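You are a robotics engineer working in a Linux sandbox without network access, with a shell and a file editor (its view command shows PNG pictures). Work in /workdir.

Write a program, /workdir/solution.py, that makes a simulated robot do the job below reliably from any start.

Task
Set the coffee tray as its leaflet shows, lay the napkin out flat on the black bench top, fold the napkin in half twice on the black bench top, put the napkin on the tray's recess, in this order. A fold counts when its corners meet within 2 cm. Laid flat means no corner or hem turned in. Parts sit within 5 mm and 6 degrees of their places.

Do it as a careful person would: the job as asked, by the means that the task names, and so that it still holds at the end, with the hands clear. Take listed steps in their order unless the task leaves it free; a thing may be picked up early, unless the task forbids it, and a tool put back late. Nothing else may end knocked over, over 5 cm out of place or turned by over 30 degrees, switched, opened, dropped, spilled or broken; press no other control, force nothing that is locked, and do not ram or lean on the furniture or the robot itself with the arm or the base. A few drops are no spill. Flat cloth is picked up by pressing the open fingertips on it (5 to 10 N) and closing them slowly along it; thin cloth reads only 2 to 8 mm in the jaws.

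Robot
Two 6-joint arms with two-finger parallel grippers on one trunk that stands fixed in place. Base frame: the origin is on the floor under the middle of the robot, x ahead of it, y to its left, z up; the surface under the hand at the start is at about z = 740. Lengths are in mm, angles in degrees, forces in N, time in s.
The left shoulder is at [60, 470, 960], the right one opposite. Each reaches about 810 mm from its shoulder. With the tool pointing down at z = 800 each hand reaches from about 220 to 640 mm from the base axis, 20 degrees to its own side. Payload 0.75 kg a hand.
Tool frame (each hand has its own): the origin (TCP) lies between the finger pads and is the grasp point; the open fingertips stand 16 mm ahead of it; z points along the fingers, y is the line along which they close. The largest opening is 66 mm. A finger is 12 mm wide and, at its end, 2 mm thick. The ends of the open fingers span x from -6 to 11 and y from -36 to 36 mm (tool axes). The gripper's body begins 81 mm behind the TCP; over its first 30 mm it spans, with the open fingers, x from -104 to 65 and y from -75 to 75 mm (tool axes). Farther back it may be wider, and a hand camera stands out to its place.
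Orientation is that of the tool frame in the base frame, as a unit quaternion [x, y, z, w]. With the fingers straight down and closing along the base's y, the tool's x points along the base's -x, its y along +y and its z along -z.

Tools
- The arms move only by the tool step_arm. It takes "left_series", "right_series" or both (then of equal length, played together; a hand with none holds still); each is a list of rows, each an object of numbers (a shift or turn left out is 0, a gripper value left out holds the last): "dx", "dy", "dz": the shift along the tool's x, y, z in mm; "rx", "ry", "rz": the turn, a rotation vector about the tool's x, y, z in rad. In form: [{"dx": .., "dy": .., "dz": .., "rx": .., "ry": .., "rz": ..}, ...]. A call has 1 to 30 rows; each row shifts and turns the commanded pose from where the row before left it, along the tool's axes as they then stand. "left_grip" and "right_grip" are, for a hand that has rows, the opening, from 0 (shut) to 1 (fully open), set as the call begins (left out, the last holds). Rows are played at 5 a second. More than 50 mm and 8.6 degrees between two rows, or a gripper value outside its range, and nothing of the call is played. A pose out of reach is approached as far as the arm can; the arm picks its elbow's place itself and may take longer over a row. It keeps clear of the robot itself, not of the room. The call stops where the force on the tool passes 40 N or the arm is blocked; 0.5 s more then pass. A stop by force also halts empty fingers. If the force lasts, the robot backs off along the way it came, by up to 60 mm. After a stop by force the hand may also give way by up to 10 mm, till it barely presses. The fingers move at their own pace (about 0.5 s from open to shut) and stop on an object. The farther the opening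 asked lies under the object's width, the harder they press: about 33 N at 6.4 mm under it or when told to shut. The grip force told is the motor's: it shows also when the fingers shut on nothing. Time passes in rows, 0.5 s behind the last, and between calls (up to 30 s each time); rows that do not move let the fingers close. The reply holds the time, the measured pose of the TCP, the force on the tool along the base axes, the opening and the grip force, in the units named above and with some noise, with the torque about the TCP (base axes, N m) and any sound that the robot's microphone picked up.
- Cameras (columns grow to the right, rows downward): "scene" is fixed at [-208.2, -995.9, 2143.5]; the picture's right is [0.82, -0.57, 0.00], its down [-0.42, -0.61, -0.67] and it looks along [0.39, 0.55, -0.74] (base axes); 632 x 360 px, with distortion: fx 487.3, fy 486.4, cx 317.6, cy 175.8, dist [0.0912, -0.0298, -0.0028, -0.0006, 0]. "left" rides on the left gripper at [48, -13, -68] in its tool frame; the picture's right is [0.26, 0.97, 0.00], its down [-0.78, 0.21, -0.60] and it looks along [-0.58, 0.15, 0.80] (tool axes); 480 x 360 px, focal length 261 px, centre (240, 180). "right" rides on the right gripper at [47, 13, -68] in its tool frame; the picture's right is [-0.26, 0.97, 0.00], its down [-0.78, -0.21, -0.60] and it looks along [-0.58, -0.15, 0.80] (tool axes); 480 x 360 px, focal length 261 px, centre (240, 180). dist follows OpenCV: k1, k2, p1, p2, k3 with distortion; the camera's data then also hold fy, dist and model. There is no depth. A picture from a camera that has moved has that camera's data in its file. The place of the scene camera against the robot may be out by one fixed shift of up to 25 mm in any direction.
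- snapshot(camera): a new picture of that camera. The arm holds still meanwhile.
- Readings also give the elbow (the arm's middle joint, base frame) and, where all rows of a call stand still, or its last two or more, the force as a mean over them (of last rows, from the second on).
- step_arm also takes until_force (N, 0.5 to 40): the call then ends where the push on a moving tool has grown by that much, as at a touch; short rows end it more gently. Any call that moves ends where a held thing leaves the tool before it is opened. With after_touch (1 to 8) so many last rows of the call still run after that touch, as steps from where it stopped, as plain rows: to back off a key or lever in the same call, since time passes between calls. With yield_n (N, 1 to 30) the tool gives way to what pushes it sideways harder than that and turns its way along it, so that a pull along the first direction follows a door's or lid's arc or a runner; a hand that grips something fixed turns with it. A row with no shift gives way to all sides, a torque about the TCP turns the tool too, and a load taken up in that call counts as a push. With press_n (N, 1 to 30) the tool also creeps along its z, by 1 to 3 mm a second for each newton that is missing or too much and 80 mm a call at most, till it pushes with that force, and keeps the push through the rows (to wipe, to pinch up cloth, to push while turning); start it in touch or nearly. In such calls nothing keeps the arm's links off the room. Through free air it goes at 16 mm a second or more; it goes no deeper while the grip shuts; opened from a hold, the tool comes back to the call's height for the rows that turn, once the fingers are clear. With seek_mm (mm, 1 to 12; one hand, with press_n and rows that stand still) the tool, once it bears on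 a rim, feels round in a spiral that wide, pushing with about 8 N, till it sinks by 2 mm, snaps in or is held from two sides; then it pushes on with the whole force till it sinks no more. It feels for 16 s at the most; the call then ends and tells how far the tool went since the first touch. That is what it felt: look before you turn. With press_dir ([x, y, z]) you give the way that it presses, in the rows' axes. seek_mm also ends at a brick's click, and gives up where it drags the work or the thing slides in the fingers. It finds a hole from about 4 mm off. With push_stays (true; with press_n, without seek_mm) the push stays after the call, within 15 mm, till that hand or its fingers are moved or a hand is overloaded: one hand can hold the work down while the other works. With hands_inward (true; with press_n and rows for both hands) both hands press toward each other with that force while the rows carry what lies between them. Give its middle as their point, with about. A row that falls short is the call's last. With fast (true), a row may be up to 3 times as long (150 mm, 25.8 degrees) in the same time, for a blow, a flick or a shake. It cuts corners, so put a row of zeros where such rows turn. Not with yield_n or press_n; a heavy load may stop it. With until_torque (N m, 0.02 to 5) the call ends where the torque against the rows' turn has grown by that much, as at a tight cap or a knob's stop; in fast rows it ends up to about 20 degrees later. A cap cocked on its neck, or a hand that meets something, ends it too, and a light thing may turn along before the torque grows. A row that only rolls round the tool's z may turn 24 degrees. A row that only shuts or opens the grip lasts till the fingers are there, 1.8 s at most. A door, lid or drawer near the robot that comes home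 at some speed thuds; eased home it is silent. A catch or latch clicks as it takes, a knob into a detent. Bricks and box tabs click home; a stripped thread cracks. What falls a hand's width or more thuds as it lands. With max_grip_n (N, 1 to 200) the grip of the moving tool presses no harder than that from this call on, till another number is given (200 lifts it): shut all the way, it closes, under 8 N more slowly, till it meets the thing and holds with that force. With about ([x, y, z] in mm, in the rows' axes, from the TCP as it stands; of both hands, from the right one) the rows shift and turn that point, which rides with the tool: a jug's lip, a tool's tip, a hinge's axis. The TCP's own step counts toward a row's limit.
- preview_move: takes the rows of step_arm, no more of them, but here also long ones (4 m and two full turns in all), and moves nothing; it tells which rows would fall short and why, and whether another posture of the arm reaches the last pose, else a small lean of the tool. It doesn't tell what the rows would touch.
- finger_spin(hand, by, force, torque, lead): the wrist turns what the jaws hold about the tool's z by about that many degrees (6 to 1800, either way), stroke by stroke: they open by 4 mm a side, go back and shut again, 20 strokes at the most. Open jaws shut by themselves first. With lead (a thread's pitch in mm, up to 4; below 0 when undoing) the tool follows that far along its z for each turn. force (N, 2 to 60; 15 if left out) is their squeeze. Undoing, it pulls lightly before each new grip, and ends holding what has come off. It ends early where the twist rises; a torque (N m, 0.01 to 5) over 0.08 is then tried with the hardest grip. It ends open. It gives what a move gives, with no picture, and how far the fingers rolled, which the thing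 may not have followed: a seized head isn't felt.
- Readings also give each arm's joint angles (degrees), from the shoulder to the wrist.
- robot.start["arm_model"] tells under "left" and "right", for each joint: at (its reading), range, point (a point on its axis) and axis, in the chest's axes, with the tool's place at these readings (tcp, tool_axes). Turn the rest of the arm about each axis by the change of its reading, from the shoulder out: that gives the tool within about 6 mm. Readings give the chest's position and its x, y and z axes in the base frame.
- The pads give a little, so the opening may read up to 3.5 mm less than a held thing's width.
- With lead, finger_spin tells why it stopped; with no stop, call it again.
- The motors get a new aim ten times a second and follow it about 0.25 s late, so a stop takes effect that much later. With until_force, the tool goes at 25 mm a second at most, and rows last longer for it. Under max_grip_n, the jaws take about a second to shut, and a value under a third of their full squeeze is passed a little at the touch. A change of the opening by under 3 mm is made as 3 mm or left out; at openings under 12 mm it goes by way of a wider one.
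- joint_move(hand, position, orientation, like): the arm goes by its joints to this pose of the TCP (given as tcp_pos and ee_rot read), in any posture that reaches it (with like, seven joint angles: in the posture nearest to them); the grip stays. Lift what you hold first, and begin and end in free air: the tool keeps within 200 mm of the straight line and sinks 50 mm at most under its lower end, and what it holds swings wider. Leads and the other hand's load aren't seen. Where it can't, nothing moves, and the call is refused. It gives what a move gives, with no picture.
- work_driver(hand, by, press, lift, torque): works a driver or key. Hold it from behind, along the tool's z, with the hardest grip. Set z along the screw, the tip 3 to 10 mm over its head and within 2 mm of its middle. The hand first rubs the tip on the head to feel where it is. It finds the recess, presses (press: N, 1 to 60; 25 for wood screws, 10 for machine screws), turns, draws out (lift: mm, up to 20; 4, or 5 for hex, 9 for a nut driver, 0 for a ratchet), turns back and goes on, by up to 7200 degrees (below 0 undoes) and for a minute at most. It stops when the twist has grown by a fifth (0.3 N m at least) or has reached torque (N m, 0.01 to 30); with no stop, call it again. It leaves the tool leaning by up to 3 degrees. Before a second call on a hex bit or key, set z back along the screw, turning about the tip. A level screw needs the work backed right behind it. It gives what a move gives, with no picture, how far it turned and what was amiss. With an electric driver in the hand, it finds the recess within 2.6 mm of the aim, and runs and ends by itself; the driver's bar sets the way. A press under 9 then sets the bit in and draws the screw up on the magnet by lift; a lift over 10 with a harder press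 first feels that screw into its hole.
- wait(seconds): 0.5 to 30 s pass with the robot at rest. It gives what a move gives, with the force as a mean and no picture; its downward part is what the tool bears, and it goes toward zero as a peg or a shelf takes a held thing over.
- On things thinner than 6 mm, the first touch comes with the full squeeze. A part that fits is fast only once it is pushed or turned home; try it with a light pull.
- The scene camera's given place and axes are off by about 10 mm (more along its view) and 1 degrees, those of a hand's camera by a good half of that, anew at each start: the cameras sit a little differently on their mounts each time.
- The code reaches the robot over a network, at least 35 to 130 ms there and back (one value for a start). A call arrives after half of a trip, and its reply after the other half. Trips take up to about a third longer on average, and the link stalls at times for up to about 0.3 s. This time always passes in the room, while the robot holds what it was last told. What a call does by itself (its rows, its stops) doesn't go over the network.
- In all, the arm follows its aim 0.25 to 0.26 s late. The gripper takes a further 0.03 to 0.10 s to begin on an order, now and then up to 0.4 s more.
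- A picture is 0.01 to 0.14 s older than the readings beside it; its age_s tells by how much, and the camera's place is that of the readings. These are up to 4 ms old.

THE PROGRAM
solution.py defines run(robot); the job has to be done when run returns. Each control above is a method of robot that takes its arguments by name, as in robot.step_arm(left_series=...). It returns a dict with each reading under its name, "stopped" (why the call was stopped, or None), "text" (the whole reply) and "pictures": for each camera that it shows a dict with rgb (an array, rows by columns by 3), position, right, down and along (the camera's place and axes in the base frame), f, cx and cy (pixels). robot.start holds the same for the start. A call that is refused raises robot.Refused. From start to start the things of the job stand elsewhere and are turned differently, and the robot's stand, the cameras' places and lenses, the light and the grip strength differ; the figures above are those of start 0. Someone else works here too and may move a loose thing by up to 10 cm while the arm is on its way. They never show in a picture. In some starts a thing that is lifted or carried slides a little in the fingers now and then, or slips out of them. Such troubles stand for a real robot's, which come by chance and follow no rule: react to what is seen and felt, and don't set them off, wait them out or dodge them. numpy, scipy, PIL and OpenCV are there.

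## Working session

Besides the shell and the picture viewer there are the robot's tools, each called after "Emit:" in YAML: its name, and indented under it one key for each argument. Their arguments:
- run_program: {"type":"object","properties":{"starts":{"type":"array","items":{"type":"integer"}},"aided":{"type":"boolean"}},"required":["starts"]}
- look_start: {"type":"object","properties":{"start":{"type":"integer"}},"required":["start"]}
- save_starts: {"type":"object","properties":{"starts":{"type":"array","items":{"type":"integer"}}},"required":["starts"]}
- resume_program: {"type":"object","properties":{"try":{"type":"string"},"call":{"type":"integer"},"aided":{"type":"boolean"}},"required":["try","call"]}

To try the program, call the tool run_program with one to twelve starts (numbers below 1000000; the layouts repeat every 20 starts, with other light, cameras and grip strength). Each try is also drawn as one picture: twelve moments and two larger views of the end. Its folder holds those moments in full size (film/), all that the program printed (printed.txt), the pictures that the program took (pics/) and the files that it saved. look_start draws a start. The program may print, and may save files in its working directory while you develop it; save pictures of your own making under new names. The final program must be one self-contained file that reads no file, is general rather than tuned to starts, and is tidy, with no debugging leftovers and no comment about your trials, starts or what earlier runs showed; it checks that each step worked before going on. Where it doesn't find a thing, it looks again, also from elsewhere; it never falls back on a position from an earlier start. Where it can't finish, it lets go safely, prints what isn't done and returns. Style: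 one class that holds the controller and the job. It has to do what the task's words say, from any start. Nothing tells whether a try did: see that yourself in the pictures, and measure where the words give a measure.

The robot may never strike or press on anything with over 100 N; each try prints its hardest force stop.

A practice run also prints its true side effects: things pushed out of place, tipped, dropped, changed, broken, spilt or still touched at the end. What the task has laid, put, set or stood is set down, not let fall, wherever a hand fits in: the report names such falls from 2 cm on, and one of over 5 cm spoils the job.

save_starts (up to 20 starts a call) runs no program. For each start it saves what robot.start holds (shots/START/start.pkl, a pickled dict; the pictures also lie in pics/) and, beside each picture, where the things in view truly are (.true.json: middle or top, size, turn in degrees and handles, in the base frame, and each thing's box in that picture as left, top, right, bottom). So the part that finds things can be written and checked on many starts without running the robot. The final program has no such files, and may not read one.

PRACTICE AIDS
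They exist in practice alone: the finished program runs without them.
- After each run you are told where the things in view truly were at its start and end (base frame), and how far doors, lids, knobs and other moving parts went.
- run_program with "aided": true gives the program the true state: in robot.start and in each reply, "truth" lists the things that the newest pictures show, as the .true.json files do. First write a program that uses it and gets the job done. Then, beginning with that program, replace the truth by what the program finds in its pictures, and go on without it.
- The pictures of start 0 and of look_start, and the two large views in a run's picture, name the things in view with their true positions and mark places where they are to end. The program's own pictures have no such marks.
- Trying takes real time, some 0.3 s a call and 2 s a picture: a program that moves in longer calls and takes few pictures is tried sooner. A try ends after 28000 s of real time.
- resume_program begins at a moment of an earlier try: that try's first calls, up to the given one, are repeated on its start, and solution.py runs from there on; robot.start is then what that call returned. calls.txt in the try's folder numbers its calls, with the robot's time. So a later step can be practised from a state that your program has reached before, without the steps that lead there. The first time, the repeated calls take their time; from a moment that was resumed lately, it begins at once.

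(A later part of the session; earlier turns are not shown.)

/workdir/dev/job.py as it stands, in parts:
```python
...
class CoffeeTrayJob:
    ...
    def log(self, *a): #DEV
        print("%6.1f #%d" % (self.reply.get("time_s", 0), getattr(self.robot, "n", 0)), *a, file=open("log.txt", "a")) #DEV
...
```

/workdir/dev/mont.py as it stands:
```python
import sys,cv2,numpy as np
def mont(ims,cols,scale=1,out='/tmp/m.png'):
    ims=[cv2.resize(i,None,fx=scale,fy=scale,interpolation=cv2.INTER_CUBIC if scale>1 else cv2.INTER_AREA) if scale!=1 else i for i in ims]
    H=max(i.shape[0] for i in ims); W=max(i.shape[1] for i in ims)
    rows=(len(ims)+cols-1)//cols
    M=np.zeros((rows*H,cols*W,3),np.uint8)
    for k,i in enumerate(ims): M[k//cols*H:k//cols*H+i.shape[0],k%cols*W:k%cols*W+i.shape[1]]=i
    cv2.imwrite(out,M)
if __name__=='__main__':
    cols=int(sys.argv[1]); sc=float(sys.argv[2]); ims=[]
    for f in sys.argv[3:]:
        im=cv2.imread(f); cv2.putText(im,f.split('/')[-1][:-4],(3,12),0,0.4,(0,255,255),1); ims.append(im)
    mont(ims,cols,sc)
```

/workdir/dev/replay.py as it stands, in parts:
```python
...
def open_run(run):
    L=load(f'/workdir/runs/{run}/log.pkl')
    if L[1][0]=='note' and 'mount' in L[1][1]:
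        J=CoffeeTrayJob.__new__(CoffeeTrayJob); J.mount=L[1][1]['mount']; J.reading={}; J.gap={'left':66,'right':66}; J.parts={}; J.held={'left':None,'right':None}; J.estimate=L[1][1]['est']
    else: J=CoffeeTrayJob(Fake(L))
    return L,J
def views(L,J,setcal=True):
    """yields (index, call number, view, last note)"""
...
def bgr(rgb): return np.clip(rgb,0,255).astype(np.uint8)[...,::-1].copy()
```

Emit:
run_program:
  starts: [0,13,24,26,27,28,29,30,32,34]
  aided: true

```text
start 0: the program ran to its end; ended at 475 s after 252 calls; force stops 0; side effects: none; picture: runs/034_start0/film.png
truly, at the start (base frame, mm): small water glass middle [610.0, -238.0, 776.0], turned -57.0 degrees; brass candle dish middle [503.0, -238.0, 746.0], turned -80.0 degrees; mini pumpkin middle [724.0, -266.0, 763.0], turned -94.0 degrees; red sugar pot middle [415.0, -242.0, 759.0], turned -90.0 degrees; little cream jug middle [333.0, -235.0, 766.0], turned -163.0 degrees; little saucer middle [381.0, -321.0, 748.0], turned -96.0 degrees; green coffee cup middle [298.0, -318.0, 765.0], turned -84.0 degrees; wooden sugar lid middle [482.0, -319.0, 753.0], turned -84.0 degrees; night light candle middle [590.0, -313.0, 751.0], turned -112.0 degrees; napkin middle [500.0, 206.0, 757.0], its own corners [[496.0, 313.0, 742.0], [491.0, 222.0, 740.0], [450.0, 119.0, 741.0], [461.0, 116.0, 743.0]], 21% lying open; black bench top top [545.0, 33.0, 740.0], turned 90.0 degrees; tray's recess top [391.0, -72.0, 748.0], turned -90.0 degrees; oak coffee tray middle [460.0, -72.0, 749.0], turned -90.0 degrees; raffia spool middle [395.0, -435.0, 754.0], turned -90.0 degrees; pin frog middle [315.0, -435.0, 750.0], turned -90.0 degrees; stem tape middle [475.0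, -435.0, 749.0], turned -90.0 degrees
truly, at the end (base frame, mm): small water glass middle [594.0, 1.0, 784.0], turned -86.0 degrees; brass candle dish middle [593.0, -72.0, 754.0], turned -74.0 degrees; mini pumpkin middle [594.0, -143.0, 771.0], turned -89.0 degrees; red sugar pot middle [521.0, -1.0, 767.0], turned -60.0 degrees; little cream jug middle [522.0, -72.0, 774.0], turned -91.0 degrees; little saucer middle [523.0, -144.0, 756.0], turned -66.0 degrees; green coffee cup middle [522.0, -154.0, 778.0], turned -88.0 degrees; wooden sugar lid middle [521.0, -1.0, 792.0], turned -71.0 degrees; night light candle middle [593.0, -73.0, 763.0], turned -88.0 degrees; napkin middle [500.0, 206.0, 757.0], its own corners [[496.0, 313.0, 742.0], [491.0, 222.0, 740.0], [450.0, 119.0, 741.0], [461.0, 116.0, 743.0]], 21% lying open; black bench top top [545.0, 33.0, 740.0], turned 90.0 degrees; tray's recess top [391.0, -72.0, 748.0], turned -90.0 degrees; oak coffee tray middle [460.0, -72.0, 749.0], turned -90.0 degrees; votive middle [555.0, -430.0, 753.0], turned -90.0 degrees; stem tape middle [475.0, -435.0, 749.0], turned -90.0 degrees; raffia spool middle [395.0, -435.0, 754.0], turned -90.0 degrees
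truly, parts that move: brown box right front ear turns from 90 (shut) to 0 (open) degrees: -0 at the start, -0 to -0 on the way, -0 at the end; brown box inner wall turns from 90 (shut) to 0 (open) degrees: -0 at the start, -0 to -0 on the way, -0 at the end

start 13: the program ran to its end; ended at 466 s after 221 calls; force stops 0; side effects: none; picture: runs/034_start13/film.png
truly, at the start (base frame, mm): small water glass middle [597.0, -153.0, 776.0], turned -92.0 degrees; brass candle dish middle [509.0, -164.0, 746.0], turned -83.0 degrees; mini pumpkin middle [604.0, -225.0, 763.0], turned -86.0 degrees; red sugar pot middle [414.0, -143.0, 759.0], turned -74.0 degrees; little cream jug middle [334.0, -129.0, 766.0], turned 69.0 degrees; little saucer middle [387.0, -220.0, 748.0], turned -90.0 degrees; green coffee cup middle [300.0, -226.0, 765.0], turned 106.0 degrees; wooden sugar lid middle [471.0, -234.0, 753.0], turned 0.0 degrees; night light candle middle [682.0, -209.0, 751.0], turned 21.0 degrees; napkin middle [478.0, 300.0, 755.0], its own corners [[500.0, 413.0, 741.0], [460.0, 335.0, 741.0], [339.0, 251.0, 741.0], [481.0, 225.0, 745.0]], 26% lying open; black bench top top [545.0, 133.0, 740.0], turned 90.0 degrees; tray's recess top [391.0, 28.0, 748.0], turned -90.0 degrees; oak coffee tray middle [460.0, 28.0, 749.0], turned -90.0 degrees; pin frog middle [315.0, -335.0, 750.0], turned -90.0 degrees; raffia spool middle [395.0, -335.0, 754.0], turned -90.0 degrees; stem tape middle [475.0, -335.0, 749.0], turned -90.0 degrees
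truly, at the end (base frame, mm): small water glass middle [592.0, 101.0, 784.0], turned -69.0 degrees; brass candle dish middle [360.0, 27.0, 754.0], turned -59.0 degrees; mini pumpkin middle [604.0, -225.0, 763.0], turned -86.0 degrees; red sugar pot middle [414.0, -143.0, 759.0], turned -74.0 degrees; little cream jug middle [334.0, -129.0, 766.0], turned 69.0 degrees; little saucer middle [387.0, -220.0, 748.0], turned -90.0 degrees; green coffee cup middle [300.0, -226.0, 765.0], turned 106.0 degrees; wooden sugar lid middle [471.0, -234.0, 753.0], turned 0.0 degrees; night light candle middle [682.0, -209.0, 751.0], turned 21.0 degrees; napkin middle [478.0, 300.0, 755.0], its own corners [[500.0, 413.0, 741.0], [460.0, 335.0, 741.0], [339.0, 251.0, 741.0], [481.0, 225.0, 745.0]], 26% lying open; black bench top top [545.0, 133.0, 740.0], turned 90.0 degrees; tray's recess top [391.0, 28.0, 748.0], turned -90.0 degrees; votive middle [555.0, -330.0, 753.0], turned -90.0 degrees; stem tape middle [475.0, -335.0, 749.0], turned -90.0 degrees; cinnamon bundle middle [580.0, -420.0, 749.0], turned -90.0 degrees; raffia spool middle [395.0, -335.0, 754.0], turned -90.0 degrees
truly, parts that move: brown box right front ear turns from 90 (shut) to 0 (open) degrees: -0 at the start, -0 to -0 on the way, -0 at the end; brown box inner wall turns from 90 (shut) to 0 (open) degrees: -0 at the start, -0 to -0 on the way, -0 at the end

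start 24: the program ran to its end; ended at 538 s after 308 calls; force stops 0; side effects: none; picture: runs/034_start24/film.png
truly, at the start (base frame, mm): small water glass middle [683.0, -231.0, 776.0], turned 0.0 degrees; brass candle dish middle [420.0, -242.0, 746.0], turned -72.0 degrees; mini pumpkin middle [682.0, -312.0, 763.0], turned -70.0 degrees; red sugar pot middle [596.0, -243.0, 759.0], turned 176.0 degrees; little cream jug middle [295.0, -237.0, 766.0], turned -77.0 degrees; little saucer middle [389.0, -357.0, 748.0], turned -179.0 degrees; green coffee cup middle [300.0, -314.0, 765.0], turned -94.0 degrees; wooden sugar lid middle [507.0, -251.0, 753.0], turned -83.0 degrees; night light candle middle [527.0, -329.0, 751.0], turned -95.0 degrees; napkin middle [486.0, 177.0, 761.0], its own corners [[517.0, 292.0, 745.0], [486.0, 199.0, 741.0], [412.0, 49.0, 741.0], [525.0, 214.0, 771.0]], 26% lying open; black bench top top [545.0, 33.0, 740.0], turned 90.0 degrees; tray's recess top [391.0, -72.0, 748.0], turned -90.0 degrees; raffia spool middle [395.0, -435.0, 754.0], turned -90.0 degrees; oak coffee tray middle [460.0, -72.0, 749.0], turned -90.0 degrees; pin frog middle [315.0, -435.0, 750.0], turned -90.0 degrees; stem tape middle [475.0, -435.0, 749.0], turned -90.0 degrees
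truly, at the end (base frame, mm): small water glass middle [592.0, -3.0, 784.0], turned 1.0 degrees; brass candle dish middle [592.0, -74.0, 754.0], turned -130.0 degrees; mini pumpkin middle [591.0, -148.0, 771.0], turned -18.0 degrees; red sugar pot middle [520.0, -2.0, 767.0], turned -166.0 degrees; little cream jug middle [521.0, -75.0, 774.0], turned -91.0 degrees; little saucer middle [520.0, -146.0, 756.0], turned 149.0 degrees; green coffee cup middle [517.0, -157.0, 778.0], turned -89.0 degrees; wooden sugar lid middle [521.0, -2.0, 792.0], turned -65.0 degrees; night light candle middle [593.0, -73.0, 763.0], turned -74.0 degrees; napkin middle [486.0, 177.0, 761.0], its own corners [[517.0, 292.0, 745.0], [486.0, 199.0, 741.0], [412.0, 49.0, 741.0], [525.0, 214.0, 771.0]], 26% lying open; black bench top top [545.0, 33.0, 740.0], turned 90.0 degrees; tray's recess top [389.0, -73.0, 748.0], turned -90.0 degrees; oak coffee tray middle [458.0, -74.0, 749.0], turned -90.0 degrees; votive middle [555.0, -430.0, 753.0], turned -90.0 degrees; stem tape middle [475.0, -435.0, 749.0], turned -90.0 degrees; raffia spool middle [395.0, -435.0, 754.0], turned -90.0 degrees
truly, parts that move: brown box right front ear turns from 90 (shut) to 0 (open) degrees: -0 at the start, -0 to -0 on the way, -0 at the end; brown box inner wall turns from 90 (shut) to 0 (open) degrees: -0 at the start, -0 to -0 on the way, -0 at the end

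start 26: the program ran to its end; ended at 516 s after 291 calls; force stops 0; side effects: none; picture: runs/034_start26/film.png
truly, at the start (base frame, mm): small water glass middle [548.0, -233.0, 776.0], turned -114.0 degrees; brass candle dish middle [656.0, -239.0, 746.0], turned 157.0 degrees; mini pumpkin middle [730.0, -250.0, 763.0], turned -97.0 degrees; red sugar pot middle [460.0, -245.0, 759.0], turned 172.0 degrees; little cream jug middle [291.0, -229.0, 766.0], turned -66.0 degrees; little saucer middle [441.0, -350.0, 748.0], turned 59.0 degrees; green coffee cup middle [289.0, -348.0, 765.0], turned -51.0 degrees; wooden sugar lid middle [369.0, -231.0, 753.0], turned 95.0 degrees; night light candle middle [562.0, -305.0, 751.0], turned -78.0 degrees; napkin middle [435.0, 245.0, 759.0], its own corners [[498.0, 324.0, 748.0], [430.0, 253.0, 741.0], [379.0, 155.0, 741.0], [449.0, 191.0, 750.0]], 19% lying open; black bench top top [545.0, 33.0, 740.0], turned 90.0 degrees; tray's recess top [391.0, -72.0, 748.0], turned -90.0 degrees; oak coffee tray middle [460.0, -72.0, 749.0], turned -90.0 degrees; pin frog middle [315.0, -435.0, 750.0], turned -90.0 degrees; raffia spool middle [395.0, -435.0, 754.0], turned -90.0 degrees; stem tape middle [475.0, -435.0, 749.0], turned -90.0 degrees
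truly, at the end (base frame, mm): small water glass middle [591.0, -1.0, 784.0], turned -3.0 degrees; brass candle dish middle [594.0, -71.0, 754.0], turned 163.0 degrees; mini pumpkin middle [594.0, -143.0, 771.0], turned -54.0 degrees; red sugar pot middle [521.0, -1.0, 767.0], turned 177.0 degrees; little cream jug middle [522.0, -72.0, 774.0], turned -89.0 degrees; little saucer middle [522.0, -145.0, 756.0], turned 17.0 degrees; green coffee cup middle [521.0, -154.0, 778.0], turned -90.0 degrees; wooden sugar lid middle [521.0, 0.0, 792.0], turned 130.0 degrees; night light candle middle [594.0, -72.0, 763.0], turned -41.0 degrees; napkin middle [435.0, 245.0, 759.0], its own corners [[498.0, 324.0, 748.0], [430.0, 253.0, 741.0], [379.0, 155.0, 741.0], [449.0, 191.0, 750.0]], 19% lying open; black bench top top [545.0, 33.0, 740.0], turned 90.0 degrees; tray's recess top [391.0, -72.0, 748.0], turned -90.0 degrees; oak coffee tray middle [460.0, -72.0, 749.0], turned -90.0 degrees; votive middle [555.0, -430.0, 753.0], turned -90.0 degrees; stem tape middle [475.0, -435.0, 749.0], turned -90.0 degrees; raffia spool middle [395.0, -435.0, 754.0], turned -90.0 degrees
truly, parts that move: brown box right front ear turns from 90 (shut) to 0 (open) degrees: -0 at the start, -0 to -0 on the way, -0 at the end; brown box inner wall turns from 90 (shut) to 0 (open) degrees: -0 at the start, -0 to -0 on the way, -0 at the end

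start 27: the program ran to its end; ended at 463 s after 264 calls; force stops 0; side effects: none; picture: runs/034_start27/film.png
truly, at the start (base frame, mm): small water glass middle [581.0, -346.0, 776.0], turned -99.0 degrees; brass candle dish middle [508.0, -340.0, 746.0], turned -91.0 degrees; mini pumpkin middle [552.0, -435.0, 763.0], turned -37.0 degrees; red sugar pot middle [428.0, -341.0, 759.0], turned -105.0 degrees; little cream jug middle [346.0, -338.0, 766.0], turned 2.0 degrees; little saucer middle [395.0, -426.0, 748.0], turned -90.0 degrees; green coffee cup middle [302.0, -416.0, 765.0], turned -82.0 degrees; wooden sugar lid middle [465.0, -420.0, 753.0], turned -90.0 degrees; night light candle middle [730.0, -271.0, 751.0], turned -150.0 degrees; napkin middle [502.0, 84.0, 755.0], its own corners [[531.0, 180.0, 741.0], [486.0, 103.0, 740.0], [418.0, 3.0, 741.0], [510.0, 64.0, 776.0]], 23% lying open; black bench top top [545.0, -67.0, 740.0], turned 90.0 degrees; tray's recess top [391.0, -172.0, 748.0], turned -90.0 degrees; raffia spool middle [395.0, -535.0, 754.0], turned -90.0 degrees; stem tape middle [475.0, -535.0, 749.0], turned -90.0 degrees; pin frog middle [315.0, -535.0, 750.0], turned -90.0 degrees; votive middle [555.0, -530.0, 753.0], turned -90.0 degrees
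truly, at the end (base frame, mm): small water glass middle [590.0, -99.0, 784.0], turned -81.0 degrees; brass candle dish middle [594.0, -171.0, 754.0], turned -62.0 degrees; mini pumpkin middle [593.0, -246.0, 771.0], turned 18.0 degrees; red sugar pot middle [520.0, -99.0, 767.0], turned -105.0 degrees; little cream jug middle [522.0, -171.0, 774.0], turned -90.0 degrees; little saucer middle [521.0, -246.0, 756.0], turned -60.0 degrees; green coffee cup middle [521.0, -255.0, 778.0], turned -88.0 degrees; wooden sugar lid middle [520.0, -99.0, 792.0], turned -90.0 degrees; night light candle middle [594.0, -172.0, 763.0], turned -84.0 degrees; napkin middle [502.0, 84.0, 755.0], its own corners [[531.0, 180.0, 741.0], [486.0, 103.0, 740.0], [418.0, 3.0, 741.0], [510.0, 64.0, 776.0]], 23% lying open; black bench top top [545.0, -67.0, 740.0], turned 90.0 degrees; tray's recess top [390.0, -172.0, 748.0], turned -90.0 degrees; oak coffee tray middle [459.0, -172.0, 749.0], turned -90.0 degrees; votive middle [555.0, -530.0, 753.0], turned -90.0 degrees; stem tape middle [475.0, -535.0, 749.0], turned -90.0 degrees; raffia spool middle [395.0, -535.0, 754.0], turned -90.0 degrees
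truly, parts that move: brown box inner wall turns from 90 (shut) to 0 (open) degrees: -0 at the start, -0 to -0 on the way, -0 at the end

start 28: the program ran to its end; ended at 717 s after 436 calls; force stops 0; side effects: none; picture: runs/034_start28/film.png
truly, at the start (base frame, mm): small water glass middle [686.0, -182.0, 776.0], turned 91.0 degrees; brass candle dish middle [517.0, -239.0, 746.0], turned -94.0 degrees; mini pumpkin middle [610.0, -271.0, 763.0], turned -153.0 degrees; red sugar pot middle [415.0, -235.0, 759.0], turned -70.0 degrees; little cream jug middle [308.0, -240.0, 766.0], turned -98.0 degrees; little saucer middle [387.0, -320.0, 748.0], turned -90.0 degrees; green coffee cup middle [289.0, -317.0, 765.0], turned -165.0 degrees; wooden sugar lid middle [465.0, -320.0, 753.0], turned -90.0 degrees; night light candle middle [537.0, -301.0, 751.0], turned -84.0 degrees; napkin middle [415.0, 225.0, 760.0], its own corners [[468.0, 327.0, 741.0], [405.0, 249.0, 741.0], [287.0, 175.0, 741.0], [370.0, 192.0, 754.0]], 21% lying open; black bench top top [545.0, 33.0, 740.0], turned 90.0 degrees; tray's recess top [391.0, -72.0, 748.0], turned -90.0 degrees; oak coffee tray middle [460.0, -72.0, 749.0], turned -90.0 degrees; raffia spool middle [395.0, -435.0, 754.0], turned -90.0 degrees; pin frog middle [315.0, -435.0, 750.0], turned -90.0 degrees; stem tape middle [475.0, -435.0, 749.0], turned -90.0 degrees
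truly, at the end (base frame, mm): small water glass middle [588.0, -15.0, 784.0], turned 108.0 degrees; brass candle dish middle [585.0, -89.0, 754.0], turned -137.0 degrees; mini pumpkin middle [587.0, -161.0, 771.0], turned -127.0 degrees; red sugar pot middle [516.0, -13.0, 767.0], turned -83.0 degrees; little cream jug middle [523.0, -79.0, 769.0], turned -48.0 degrees; little saucer middle [387.0, -320.0, 748.0], turned -90.0 degrees; green coffee cup middle [289.0, -317.0, 765.0], turned -165.0 degrees; wooden sugar lid middle [516.0, -13.0, 792.0], turned -49.0 degrees; night light candle middle [585.0, -88.0, 763.0], turned -61.0 degrees; napkin middle [415.0, 225.0, 760.0], its own corners [[468.0, 327.0, 741.0], [405.0, 249.0, 741.0], [287.0, 175.0, 741.0], [370.0, 192.0, 754.0]], 21% lying open; black bench top top [545.0, 33.0, 740.0], turned 90.0 degrees; tray's recess top [384.0, -84.0, 748.0], turned -91.0 degrees; oak coffee tray middle [453.0, -86.0, 749.0], turned -91.0 degrees; votive middle [555.0, -430.0, 753.0], turned -90.0 degrees; stem tape middle [475.0, -435.0, 749.0], turned -90.0 degrees; raffia spool middle [395.0, -435.0, 754.0], turned -90.0 degrees
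truly, parts that move: brown box right front ear turns from 90 (shut) to 0 (open) degrees: -0 at the start, -0 to -0 on the way, -0 at the end; brown box inner wall turns from 90 (shut) to 0 (open) degrees: -0 at the start, -0 to -0 on the way, -0 at the end

start 29: the program ran to its end; ended at 465 s after 263 calls; force stops 0; side effects: none; picture: runs/034_start29/film.png
truly, at the start (base frame, mm): small water glass middle [655.0, -232.0, 776.0], turned 85.0 degrees; brass candle dish middle [545.0, -262.0, 746.0], turned -76.0 degrees; mini pumpkin middle [637.0, -310.0, 763.0], turned 86.0 degrees; red sugar pot middle [436.0, -243.0, 759.0], turned -80.0 degrees; little cream jug middle [318.0, -225.0, 766.0], turned 0.0 degrees; little saucer middle [377.0, -318.0, 748.0], turned -89.0 degrees; green coffee cup middle [287.0, -313.0, 765.0], turned 41.0 degrees; wooden sugar lid middle [466.0, -325.0, 753.0], turned -92.0 degrees; night light candle middle [563.0, -327.0, 751.0], turned 88.0 degrees; napkin middle [432.0, 214.0, 758.0], its own corners [[473.0, 328.0, 741.0], [438.0, 239.0, 741.0], [337.0, 124.0, 741.0], [447.0, 203.0, 775.0]], 22% lying open; black bench top top [545.0, 33.0, 740.0], turned 90.0 degrees; tray's recess top [391.0, -72.0, 748.0], turned -90.0 degrees; oak coffee tray middle [460.0, -72.0, 749.0], turned -90.0 degrees; raffia spool middle [395.0, -435.0, 754.0], turned -90.0 degrees; pin frog middle [315.0, -435.0, 750.0], turned -90.0 degrees; stem tape middle [475.0, -435.0, 749.0], turned -90.0 degrees
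truly, at the end (base frame, mm): small water glass middle [593.0, -2.0, 784.0], turned 67.0 degrees; brass candle dish middle [591.0, -71.0, 754.0], turned -153.0 degrees; mini pumpkin middle [590.0, -147.0, 771.0], turned 126.0 degrees; red sugar pot middle [521.0, 0.0, 767.0], turned -71.0 degrees; little cream jug middle [520.0, -74.0, 774.0], turned -89.0 degrees; little saucer middle [521.0, -145.0, 756.0], turned -59.0 degrees; green coffee cup middle [520.0, -153.0, 778.0], turned -90.0 degrees; wooden sugar lid middle [521.0, 1.0, 792.0], turned -48.0 degrees; night light candle middle [592.0, -72.0, 763.0], turned 120.0 degrees; napkin middle [432.0, 214.0, 758.0], its own corners [[473.0, 328.0, 741.0], [438.0, 239.0, 741.0], [337.0, 124.0, 741.0], [447.0, 203.0, 775.0]], 22% lying open; black bench top top [545.0, 33.0, 740.0], turned 90.0 degrees; tray's recess top [389.0, -72.0, 748.0], turned -90.0 degrees; oak coffee tray middle [458.0, -73.0, 749.0], turned -90.0 degrees; votive middle [555.0, -430.0, 753.0], turned -90.0 degrees; stem tape middle [475.0, -435.0, 749.0], turned -90.0 degrees; raffia spool middle [395.0, -435.0, 754.0], turned -90.0 degrees
truly, parts that move: brown box inner wall turns from 90 (shut) to 0 (open) degrees: -0 at the start, -0 to -0 on the way, -0 at the end

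start 30: the program ran to its end; ended at 462 s after 252 calls; force stops 0; side effects: none; picture: runs/034_start30/film.png
truly, at the start (base frame, mm): small water glass middle [726.0, -261.0, 776.0], turned -103.0 degrees; brass candle dish middle [540.0, -346.0, 746.0], turned -90.0 degrees; mini pumpkin middle [742.0, -385.0, 763.0], turned 83.0 degrees; red sugar pot middle [421.0, -348.0, 759.0], turned -93.0 degrees; little cream jug middle [354.0, -337.0, 766.0], turned -94.0 degrees; little saucer middle [385.0, -422.0, 748.0], turned -94.0 degrees; green coffee cup middle [301.0, -411.0, 765.0], turned -91.0 degrees; wooden sugar lid middle [522.0, -416.0, 753.0], turned -91.0 degrees; night light candle middle [668.0, -339.0, 751.0], turned -65.0 degrees; napkin middle [469.0, 91.0, 759.0], its own corners [[500.0, 200.0, 741.0], [495.0, 104.0, 741.0], [382.0, -4.0, 741.0], [414.0, 21.0, 744.0]], 22% lying open; black bench top top [545.0, -67.0, 740.0], turned 90.0 degrees; tray's recess top [391.0, -172.0, 748.0], turned -90.0 degrees; oak coffee tray middle [460.0, -172.0, 749.0], turned -90.0 degrees; raffia spool middle [395.0, -535.0, 754.0], turned -90.0 degrees; stem tape middle [475.0, -535.0, 749.0], turned -90.0 degrees; pin frog middle [315.0, -535.0, 750.0], turned -90.0 degrees
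truly, at the end (base frame, mm): small water glass middle [587.0, -101.0, 784.0], turned -101.0 degrees; brass candle dish middle [591.0, -177.0, 754.0], turned -102.0 degrees; mini pumpkin middle [593.0, -248.0, 771.0], turned 92.0 degrees; red sugar pot middle [516.0, -105.0, 767.0], turned -99.0 degrees; little cream jug middle [518.0, -177.0, 774.0], turned -87.0 degrees; little saucer middle [523.0, -249.0, 756.0], turned -53.0 degrees; green coffee cup middle [521.0, -260.0, 778.0], turned -86.0 degrees; wooden sugar lid middle [515.0, -106.0, 792.0], turned -91.0 degrees; night light candle middle [590.0, -177.0, 763.0], turned -10.0 degrees; napkin middle [469.0, 91.0, 759.0], its own corners [[500.0, 200.0, 741.0], [495.0, 104.0, 741.0], [382.0, -4.0, 741.0], [414.0, 21.0, 744.0]], 22% lying open; black bench top top [545.0, -67.0, 740.0], turned 90.0 degrees; tray's recess top [387.0, -181.0, 748.0], turned -88.0 degrees; oak coffee tray middle [456.0, -179.0, 749.0], turned -88.0 degrees; votive middle [555.0, -530.0, 753.0], turned -90.0 degrees; stem tape middle [475.0, -535.0, 749.0], turned -90.0 degrees; raffia spool middle [395.0, -535.0, 754.0], turned -90.0 degrees
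truly, parts that move: brown box inner wall turns from 90 (shut) to 0 (open) degrees: -0 at the start, -0 to -0 on the way, -0 at the end

start 32: the program ran to its end; ended at 795 s after 468 calls; force stops 0; side effects: none; picture: runs/034_start32/film.png
truly, at the start (base frame, mm): small water glass middle [565.0, -245.0, 776.0], turned -92.0 degrees; brass candle dish middle [499.0, -237.0, 746.0], turned 3.0 degrees; mini pumpkin middle [736.0, -313.0, 763.0], turned -95.0 degrees; red sugar pot middle [415.0, -242.0, 759.0], turned -90.0 degrees; little cream jug middle [308.0, -231.0, 766.0], turned -127.0 degrees; little saucer middle [410.0, -313.0, 748.0], turned -178.0 degrees; green coffee cup middle [307.0, -320.0, 765.0], turned -90.0 degrees; wooden sugar lid middle [631.0, -323.0, 753.0], turned -55.0 degrees; night light candle middle [636.0, -227.0, 751.0], turned -1.0 degrees; napkin middle [457.0, 214.0, 756.0], its own corners [[531.0, 308.0, 741.0], [468.0, 239.0, 741.0], [313.0, 178.0, 752.0], [492.0, 195.0, 751.0]], 27% lying open; black bench top top [545.0, 33.0, 740.0], turned 90.0 degrees; tray's recess top [391.0, -72.0, 748.0], turned -90.0 degrees; oak coffee tray middle [460.0, -72.0, 749.0], turned -90.0 degrees; raffia spool middle [395.0, -435.0, 754.0], turned -90.0 degrees; pin frog middle [315.0, -435.0, 750.0], turned -90.0 degrees; stem tape middle [475.0, -435.0, 749.0], turned -90.0 degrees
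truly, at the end (base frame, mm): small water glass middle [591.0, -1.0, 784.0], turned -140.0 degrees; brass candle dish middle [592.0, -73.0, 754.0], turned 20.0 degrees; mini pumpkin middle [594.0, -145.0, 771.0], turned -91.0 degrees; red sugar pot middle [521.0, 1.0, 767.0], turned -95.0 degrees; little cream jug middle [308.0, -231.0, 766.0], turned -127.0 degrees; little saucer middle [410.0, -313.0, 748.0], turned -178.0 degrees; green coffee cup middle [307.0, -320.0, 765.0], turned -90.0 degrees; wooden sugar lid middle [521.0, 1.0, 792.0], turned -16.0 degrees; night light candle middle [592.0, -74.0, 763.0], turned -31.0 degrees; napkin middle [457.0, 214.0, 756.0], its own corners [[531.0, 308.0, 741.0], [468.0, 239.0, 741.0], [313.0, 178.0, 752.0], [492.0, 195.0, 751.0]], 27% lying open; black bench top top [545.0, 33.0, 740.0], turned 90.0 degrees; oak coffee tray middle [460.0, -73.0, 749.0], turned -90.0 degrees; pin frog middle [315.0, -435.0, 750.0], turned -90.0 degrees; raffia spool middle [395.0, -435.0, 754.0], turned -90.0 degrees; brown box right front ear middle [317.0, -592.0, 741.0], turned to -0.0 degrees (shut 90.0, open 0.0); brown box inner wall middle [430.0, -532.0, 741.0], turned to -0.0 degrees (shut 90.0, open 0.0)
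truly, parts that move: brown box inner wall turns from 90 (shut) to 0 (open) degrees: -0 at the start, -0 to -0 on the way, -0 at the end; brown box right front ear turns from 90 (shut) to 0 (open) degrees: -0 at the start, -0 to -0 on the way, -0 at the end; brown box wall top turns from 90 (shut) to 0 (open) degrees: -0 at the start, -0 to -0 on the way, -0 at the end

start 34: the program ran to its end; ended at 476 s after 267 calls; force stops 0; side effects: none; picture: runs/034_start34/film.png
truly, at the start (base frame, mm): small water glass middle [697.0, -239.0, 776.0], turned -1.0 degrees; brass candle dish middle [525.0, -351.0, 746.0], turned -9.0 degrees; mini pumpkin middle [693.0, -409.0, 763.0], turned -45.0 degrees; red sugar pot middle [431.0, -341.0, 759.0], turned -92.0 degrees; little cream jug middle [319.0, -344.0, 766.0], turned 90.0 degrees; little saucer middle [388.0, -422.0, 748.0], turned -89.0 degrees; green coffee cup middle [307.0, -420.0, 765.0], turned -90.0 degrees; wooden sugar lid middle [518.0, -439.0, 753.0], turned 101.0 degrees; night light candle middle [617.0, -408.0, 751.0], turned -22.0 degrees; napkin middle [403.0, 73.0, 756.0], its own corners [[458.0, 170.0, 750.0], [405.0, 103.0, 741.0], [279.0, 5.0, 748.0], [470.0, 54.0, 741.0]], 27% lying open; black bench top top [545.0, -67.0, 740.0], turned 90.0 degrees; tray's recess top [391.0, -172.0, 748.0], turned -90.0 degrees; oak coffee tray middle [460.0, -172.0, 749.0], turned -90.0 degrees; pin frog middle [315.0, -535.0, 750.0], turned -90.0 degrees; tray leaflet middle [739.0, 113.0, 873.0], turned -90.0 degrees; raffia spool middle [395.0, -535.0, 754.0], turned -90.0 degrees
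truly, at the end (base frame, mm): small water glass middle [592.0, -100.0, 784.0], turned 17.0 degrees; brass candle dish middle [593.0, -172.0, 754.0], turned 51.0 degrees; mini pumpkin middle [592.0, -244.0, 771.0], turned 18.0 degrees; red sugar pot middle [520.0, -100.0, 767.0], turned -97.0 degrees; little cream jug middle [522.0, -170.0, 774.0], turned -91.0 degrees; little saucer middle [520.0, -244.0, 756.0], turned -53.0 degrees; green coffee cup middle [522.0, -253.0, 778.0], turned -87.0 degrees; wooden sugar lid middle [520.0, -100.0, 792.0], turned 107.0 degrees; night light candle middle [591.0, -172.0, 763.0], turned 32.0 degrees; napkin middle [403.0, 73.0, 756.0], its own corners [[458.0, 170.0, 750.0], [405.0, 103.0, 741.0], [279.0, 5.0, 748.0], [470.0, 54.0, 741.0]], 27% lying open; black bench top top [545.0, -67.0, 740.0], turned 90.0 degrees; tray's recess top [390.0, -172.0, 748.0], turned -90.0 degrees; oak coffee tray middle [459.0, -172.0, 749.0], turned -90.0 degrees; votive middle [555.0, -530.0, 753.0], turned -90.0 degrees; stem tape middle [475.0, -535.0, 749.0], turned -90.0 degrees; raffia spool middle [395.0, -535.0, 754.0], turned -90.0 degrees
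truly, parts that move: brown box inner wall turns from 90 (shut) to 0 (open) degrees: -0 at the start, -0 to -0 on the way, -0 at the end
```

```bash
cd /workdir/runs; cat > ../dev/ev.py <<'E'
import sys,re,glob
for f in sorted(glob.glob(f'/workdir/runs/{sys.argv[1]}_start*/log.txt')):
    out=[];cur=''
    for l in open(f):
        w=l.split(); n=w[1] if len(w)>1 else ''
        if 'MOVE' in l: cur=w[3]
        if re.search('LOST|STOPPED|seek|TROUBLE|DONE|OFF',l): out.append(f'{n} {cur}: '+' '.join(w[2:])[:60])
        m=re.search(r'in hand (\w+) (\S+) \[(.*?)\] \[(.*?)\] true \[(.*?)\] y(\S*) t(\d+)',l)
        if m and (max(abs(float(x)) for x in m[5].split())>2.6 or int(m[7])>3): out.append(f'{n} SLID '+' '.join(w[4:]))
    moves=sum('MOVE' in l for l in open(f))
    print(f.split('/')[-2],'moves',moves); 
    seen=set()
    for o in out:
        k=o.split(' ',1)[1]
        if k not in seen: print('   ',o); seen.add(k)
E
python3 ../dev/ev.py 034 | cut -c1-140
```

```text
034_start0 moves 9
    #252 cup: DONE
034_start13 moves 11
    #221 dish: TROUBLE the dish could not be set
034_start24 moves 11
    #107 dish: STOPPED stopped in row 10 (right hand): the held thing left 
    #107 dish: LOST {'left': 65.5, 'right': 7.0} stopped in row 10 (right h
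    #120 dish: !! OFF dish [-0.7 -0.8 -4. ] y t32
    #129 SLID dish 0.36/44 [-2.32 0.12 0.23] [ 4.77 -4.95] true [-1. -0.5 -3.3] y t32
    #308 cup: DONE
034_start26 moves 11
    #98 candle: !! OFF candle [-60.7 -29.2 -0. ] y t0
    #221 lid: STOPPED None ['row 2 (row 2: joint 2 at its end (1 is at the
    #291 cup: DONE
034_start27 moves 10
    #264 cup: DONE
034_start28 moves 7
    #178 SLID jug 0.32/25 [ 1.19 -0.23 2.3 ] [ 1.11 -0.17] true [ -1.8 -3.1 -23.2] y19 t64
    #189 jug: seek [7.91 2.07 3.46] [11.2, 9.3, 6.7] None [[4.6, 1.4, -2.2
    #436 jug: TROUBLE the jug could not be set
034_start29 moves 10
    #173 lid: STOPPED None ['row 1 (row 1: joint 2 at its end (1 is at the
    #183 lid: !! OFF lid [ 0.5 -1.7 -1. ] y t13
    #192 SLID lid 0.81/37 [ 2.29 -0.09 -5.48] [-4.46 4.19] true [-0.7 -0.6 -1.2] y t13
    #263 cup: DONE
034_start30 moves 9
    #110 SLID candle 0.95/37 [-1.95 -0.27 -3.64] [0.15 0.08] true [1.6 0.6 2.9] y t0
    #252 cup: DONE
034_start32 moves 19
    #164 SLID pumpkin 0.46/56 [ 3.45 0. -4.27] [ 0. -0.] true [-3.3 2.3 -0.7] y7 t2
    #387 lid: seek [ 4.44 -4.07 -0.76] [-12.9, 11.9, 10.3] None [[0.0, 0.3
    #468 lid: TROUBLE the lid could not be set
034_start34 moves 9
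    #267 cup: DONE
```

```bash
cd /workdir/runs; f(){ grep -v -E "calibrate|arch|CHECKPOINT|measure .* (5|10|15) " $1/log.txt | awk -v a=$2 -v b=$3 '{n=substr($2,2)+0; if(n>=a&&n<=b){$1="";print}}' | cut -c1-150; }; echo 13; f 034_start13 95 130|head -20; echo 32; f 034_start32 195 260; echo 30; grep -E " tray |MOVE" 034_start30/log.txt | sed -E 's/array\([^)]*\)//' | cut -c8-90 | head -18; echo 28;  f 034_start28 168 180
```

```text
13
 #98 measure dish 1 0.76+0.56 share 0.88/60 [0.45 0.64] None
 #101 at [-0.1 -0.01 -0.63] 3
 #103 gripped 48.2 18.6 [ 0. 0.2 -0.2]
 #105 in hand dish 0.89/46 [-0.5 -0.67 -0.07] [ 1.17 -0.73] true [ 0.7 -0. -1. ] y t1
 #105 tray (44, 44, array([-0.3, 0.1, 0.1, -0.2, -0.1, 0. ])) [ 0.14 0.09 -0.03]
 #106 over [ 0.61 -0.47 11.18] 1
 #107 down [-0.82 -0.38 0.09] [-2.3, -4.6, 4.7]
 #109 MOVE dish right 0.0 48.0 42 lift 22 cost 64 [594. 28. 748.]
 #112 measure dish 1 0.63+0.09 share 0.75/60 [ 2.34 -1.43] None
 #123 MOVE dish right 0.0 48.0 42 lift 22 cost 64 [594. 28. 748.]
 #126 measure dish 1 0.65+0.09 share 0.75/60 [ 3.21 -0.66] None
32
 #200 measure pumpkin 2 0.45+0.78 share 0.77/120 [0.93 1.04] 103.0
 #200 CHECK pumpkin [0.93 1.04] free [0.19 0.73 1.1 ] [ 0.01 -0.01] 0.78 -4.8 true [1.5 0.8 0. ] y-2 t0
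 #200 MOVE pumpkin right 54.0 15.0 5 lift 22 cost 15 [ 596. -146. 748.]
 #203 measure pumpkin 1 0.39+0.75 share 0.88/56 [ 0.01 -0.09] 34.0
 #205 at [1.09 0.07 0.24] 2
 #207 gripped 49.2 19.0 [-1.28 0.68 -2.88]
 #209 in hand pumpkin 0.96/48 [ 0.46 -0.07 -0.09] [0. 0.] true [ 0.4 -0.3 -1.1] y0 t0
 #209 tray (28, 35, array([-0.4, -0.1, -0. , 0.2, -0.2, 0.1])) [ 0.18 0.01 -0.04]
 #213 over [-0.72 0.18 9.75] 4
 #214 down [1.5 0.36 0.07] [5.2, 1.8, 7.7]
 #220 measure pumpkin 2 0.45+0.78 share 0.70/120 [1.4 1.13] 35.0
 #220 CHECK pumpkin [1.4 1.13] free [0.93 1.04 0.63] [ 0.01 -0.02] 0.74 -0.8 true [ 2.5 -0.2 0. ] y-1 t0
 #220 MOVE pot right 48.0 21.0 -6 lift 30 cost 24 [525. -0. 748.]
 #223 measure pot 1 0.69+0.67 share 0.78/60 [0.5 0.09] None
 #231 at [-0.92 -0.47 -1.82] 8
 #233 gripped 48.5 19.3 [ 0.3 -0.03 0.3 ]
 #235 in hand pot 0.85/39 [ 0.16 -0.49 -0.68] [ 0.3 -0.43] true [ 0.3 -1.4 -1.5] y t1
 #235 tray (26, 27, array([-1. , 0.6, 0.2, -0.2, -0. , -0.5])) [ 0.31 -0.07 0.16]
 #242 over [ 0.64 0.53 10.39] 7
 #243 down [ 0.94 0.87 -0.08] [-0.4, -0.8, 6.1]
 #249 measure pot 2 0.68+0.66 share 0.59/120 [0.96 0.17] None
 #249 CHECK pot [0.96 0.17] free [-0.18 0.06 1.35] [ 0.14 -0.2 ] 0.72 0.0 true [ 1.3 -0.8 0. ] y t0
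 #249 MOVE lid right 54.0 21.0 -6 lift 53 cost 18 [525. -0. 779.]
 #252 measure lid 1 0.67+0.67 share 0.84/56 [0.35 0.22] None
 #260 at [-2.18 -3.03 -2.4 ] 8
30
#50 MOVE glass right -174.0 -36.0 0 lift 30 cost 31 [ 596. -104.  748.]
#63 tray (63, 68, ) [ 0.31 -0.02 -0.05]
#76 MOVE dish right 72.0 9.0 -18 lift 30 cost 15 [ 596. -177.  748.]
#89 tray (55, 63, ) [ 0.33  0.04 -0.03]
#98 MOVE candle right 12.0 12.0 48 lift 34 cost 16 [ 592. -180.  752.]
#110 tray (49, 49, ) [ 0.16 -0.02  0.03]
#126 MOVE pumpkin right 174.0 -33.0 10 lift 30 cost 36 [ 594. -253.  748.]
#138 tray (53, 56, ) [-0.15 -0.06  0.02]
#148 MOVE pot right 12.0 3.0 -6 lift 30 cost 9 [ 519. -109.  748.]
#159 tray (68, 69, ) [0.14 0.22 0.04]
#169 MOVE lid right 6.0 3.0 0 lift 61 cost 6 [ 519. -109.  779.]
#181 tray (66, 66, ) [ 0.29 -0.03  0.  ]
#193 MOVE jug right 84.0 0.0 5 lift 30 cost 12 [ 521. -181.  748.]
#204 tray (23, 26, ) [0. 0. 0.]
#212 MOVE saucer right 0.0 9.0 42 lift 30 cost 15 [ 523. -255.  748.]
#222 tray (31, 31, ) [ 0.13 -0.1   0.  ]
#230 MOVE cup right 48.0 0.0 3 lift 35 cost 9 [ 523. -255.  753.]
#239 tray (14, 15, ) [0. 0. 0.]
28
 #168 measure lid 2 0.79+0.78 share 0.83/120 [0.4 1. ] None
 #168 CHECK lid [0.4 1. ] free [0.17 0.82 0.57] [0.03 0.1 ] 0.85 0.0 true [0.3 0.2 0. ] y t0
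 #168 MOVE jug right 54.0 9.0 6 lift 30 cost 15 [517. -71. 748.]
 #171 measure jug 1 0.70+0.80 share 0.98/45 [0.24 0.07] 82.0
 #174 at [ 0.4 -0.27 0.73] 3
 #176 gripped 39.8 18.9 [-0.92 0.24 -0.38]
 #178 in hand jug 0.32/25 [ 1.19 -0.23 2.3 ] [ 1.11 -0.17] true [ -1.8 -3.1 -23.2] y19 t64
 #178 tray (13, 24, array([-0. , -1.2, -0.5, 0.2, -0.2, -0.1])) [0. 0. 0.]
```

```bash
cd /workdir/runs; f(){ grep -v -E "calibrate|arch|CHECKPOINT|measure .* (5|10|15) " $1/log.txt | awk -v a=$2 -v b=$3 '{n=substr($2,2)+0; if(n>=a&&n<=b){$1="";print}}' | cut -c1-150; }; echo 32; f 034_start32 260 300; echo 30; f 034_start30 63 98 | grep -E "over|down|again|CHECK"; cd ..; python3 - <<'E'
import sys; sys.path.insert(0,'dev')
from replay import *
ims=[]
for run,ns in (('034_start28',(171,178)),('034_start13',(112,)),('034_start24',(129,)),('034_start32',(252,264))):
  L,J=open_run(run)
  for i,n,v,note in views(L,J):
    if n in ns: 
        im=bgr(v.raw); cv2.putText(im,run[4:]+' '+str(n),(3,14),0,.5,(0,255,255)); ims.append(im)
mont(ims,3,0.8)
E
```

```text
32
 #260 at [-2.18 -3.03 -2.4 ] 8
 #262 gripped 15.8 18.0 [ 0.3 -0.01 0.5 ]
 #264 in hand lid 0.76/37 [ 4.02 0.15 -0.43] [ 3.04 -2.91] true [-2.6 -2.2 -0.9] y t2
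 #264 tray (9, 10, array([-0.4, 0.4, 0.2, -0. , 0.1, -0.1])) [0. 0. 0.]
 #271 over [ 4.94 5. 13.2 ] 7
 #272 down [-3.06 -2.59 -1.15] [1.4, 1.6, 1.1]
 #278 measure lid 2 0.71+0.80 share 0.66/120 [-2.34 -0.7 ] None
 #278 CHECK lid [-2.34 -0.7 ] free [-2.66 -0.87 -0.1 ] [ 1.22 -5.1 ] 0.62 0.0 true [-1.7 -1.8 0. ] y t0
 #278 MOVE lid left -42.0 24.0 0 lift 22 cost 20 [525. -0. 779.]
 #282 measure lid 1 0.59+0.76 share 0.73/60 [ 0.3 -0.41] None
 #288 at [ 0.13 0.34 -0.77] 6
 #290 gripped 15.8 18.6 [-0.01 -0.2 0.01]
 #292 in hand lid 0.64/39 [ 0.11 0.81 -0.04] [-3.35 -3.25] true [ 1.4 -0.1 0.5] y t0
 #292 tray (57, 59, array([-0.3, -0.3, 0.3, 0. , 0.1, 0.1])) [ 0.07 0.16 -0.03]
 #298 over [ 0.06 -0.02 9.94] 6
 #299 down [ 1.54 -1.49 3.83] [-2.4, 2.2, 6.3]
30
 #69 over [ 0.53 0.18 11.2 ] 6
 #70 down [ 1.19 1.29 -0.03] [0.6, 2.7, 5.4]
 #76 CHECK glass [1.33 1.6 ] free [0.35 0.98 0.6 ] [-0.36 0.38] 0.72 0.0 true [0.5 1.2 0. ] y t0
 #91 over [-0.46 -0.22 10.81] 2
 #92 down [-0.67 -1.01 -0.14] [-10.1, -5.4, 5.9]
 #98 CHECK dish [-0.7 -1.21] free [-0.98 -1.28 0.15] [-0.78 1.87] 0.72 0.0 true [-0.4 -1.6 0. ] y t0
```

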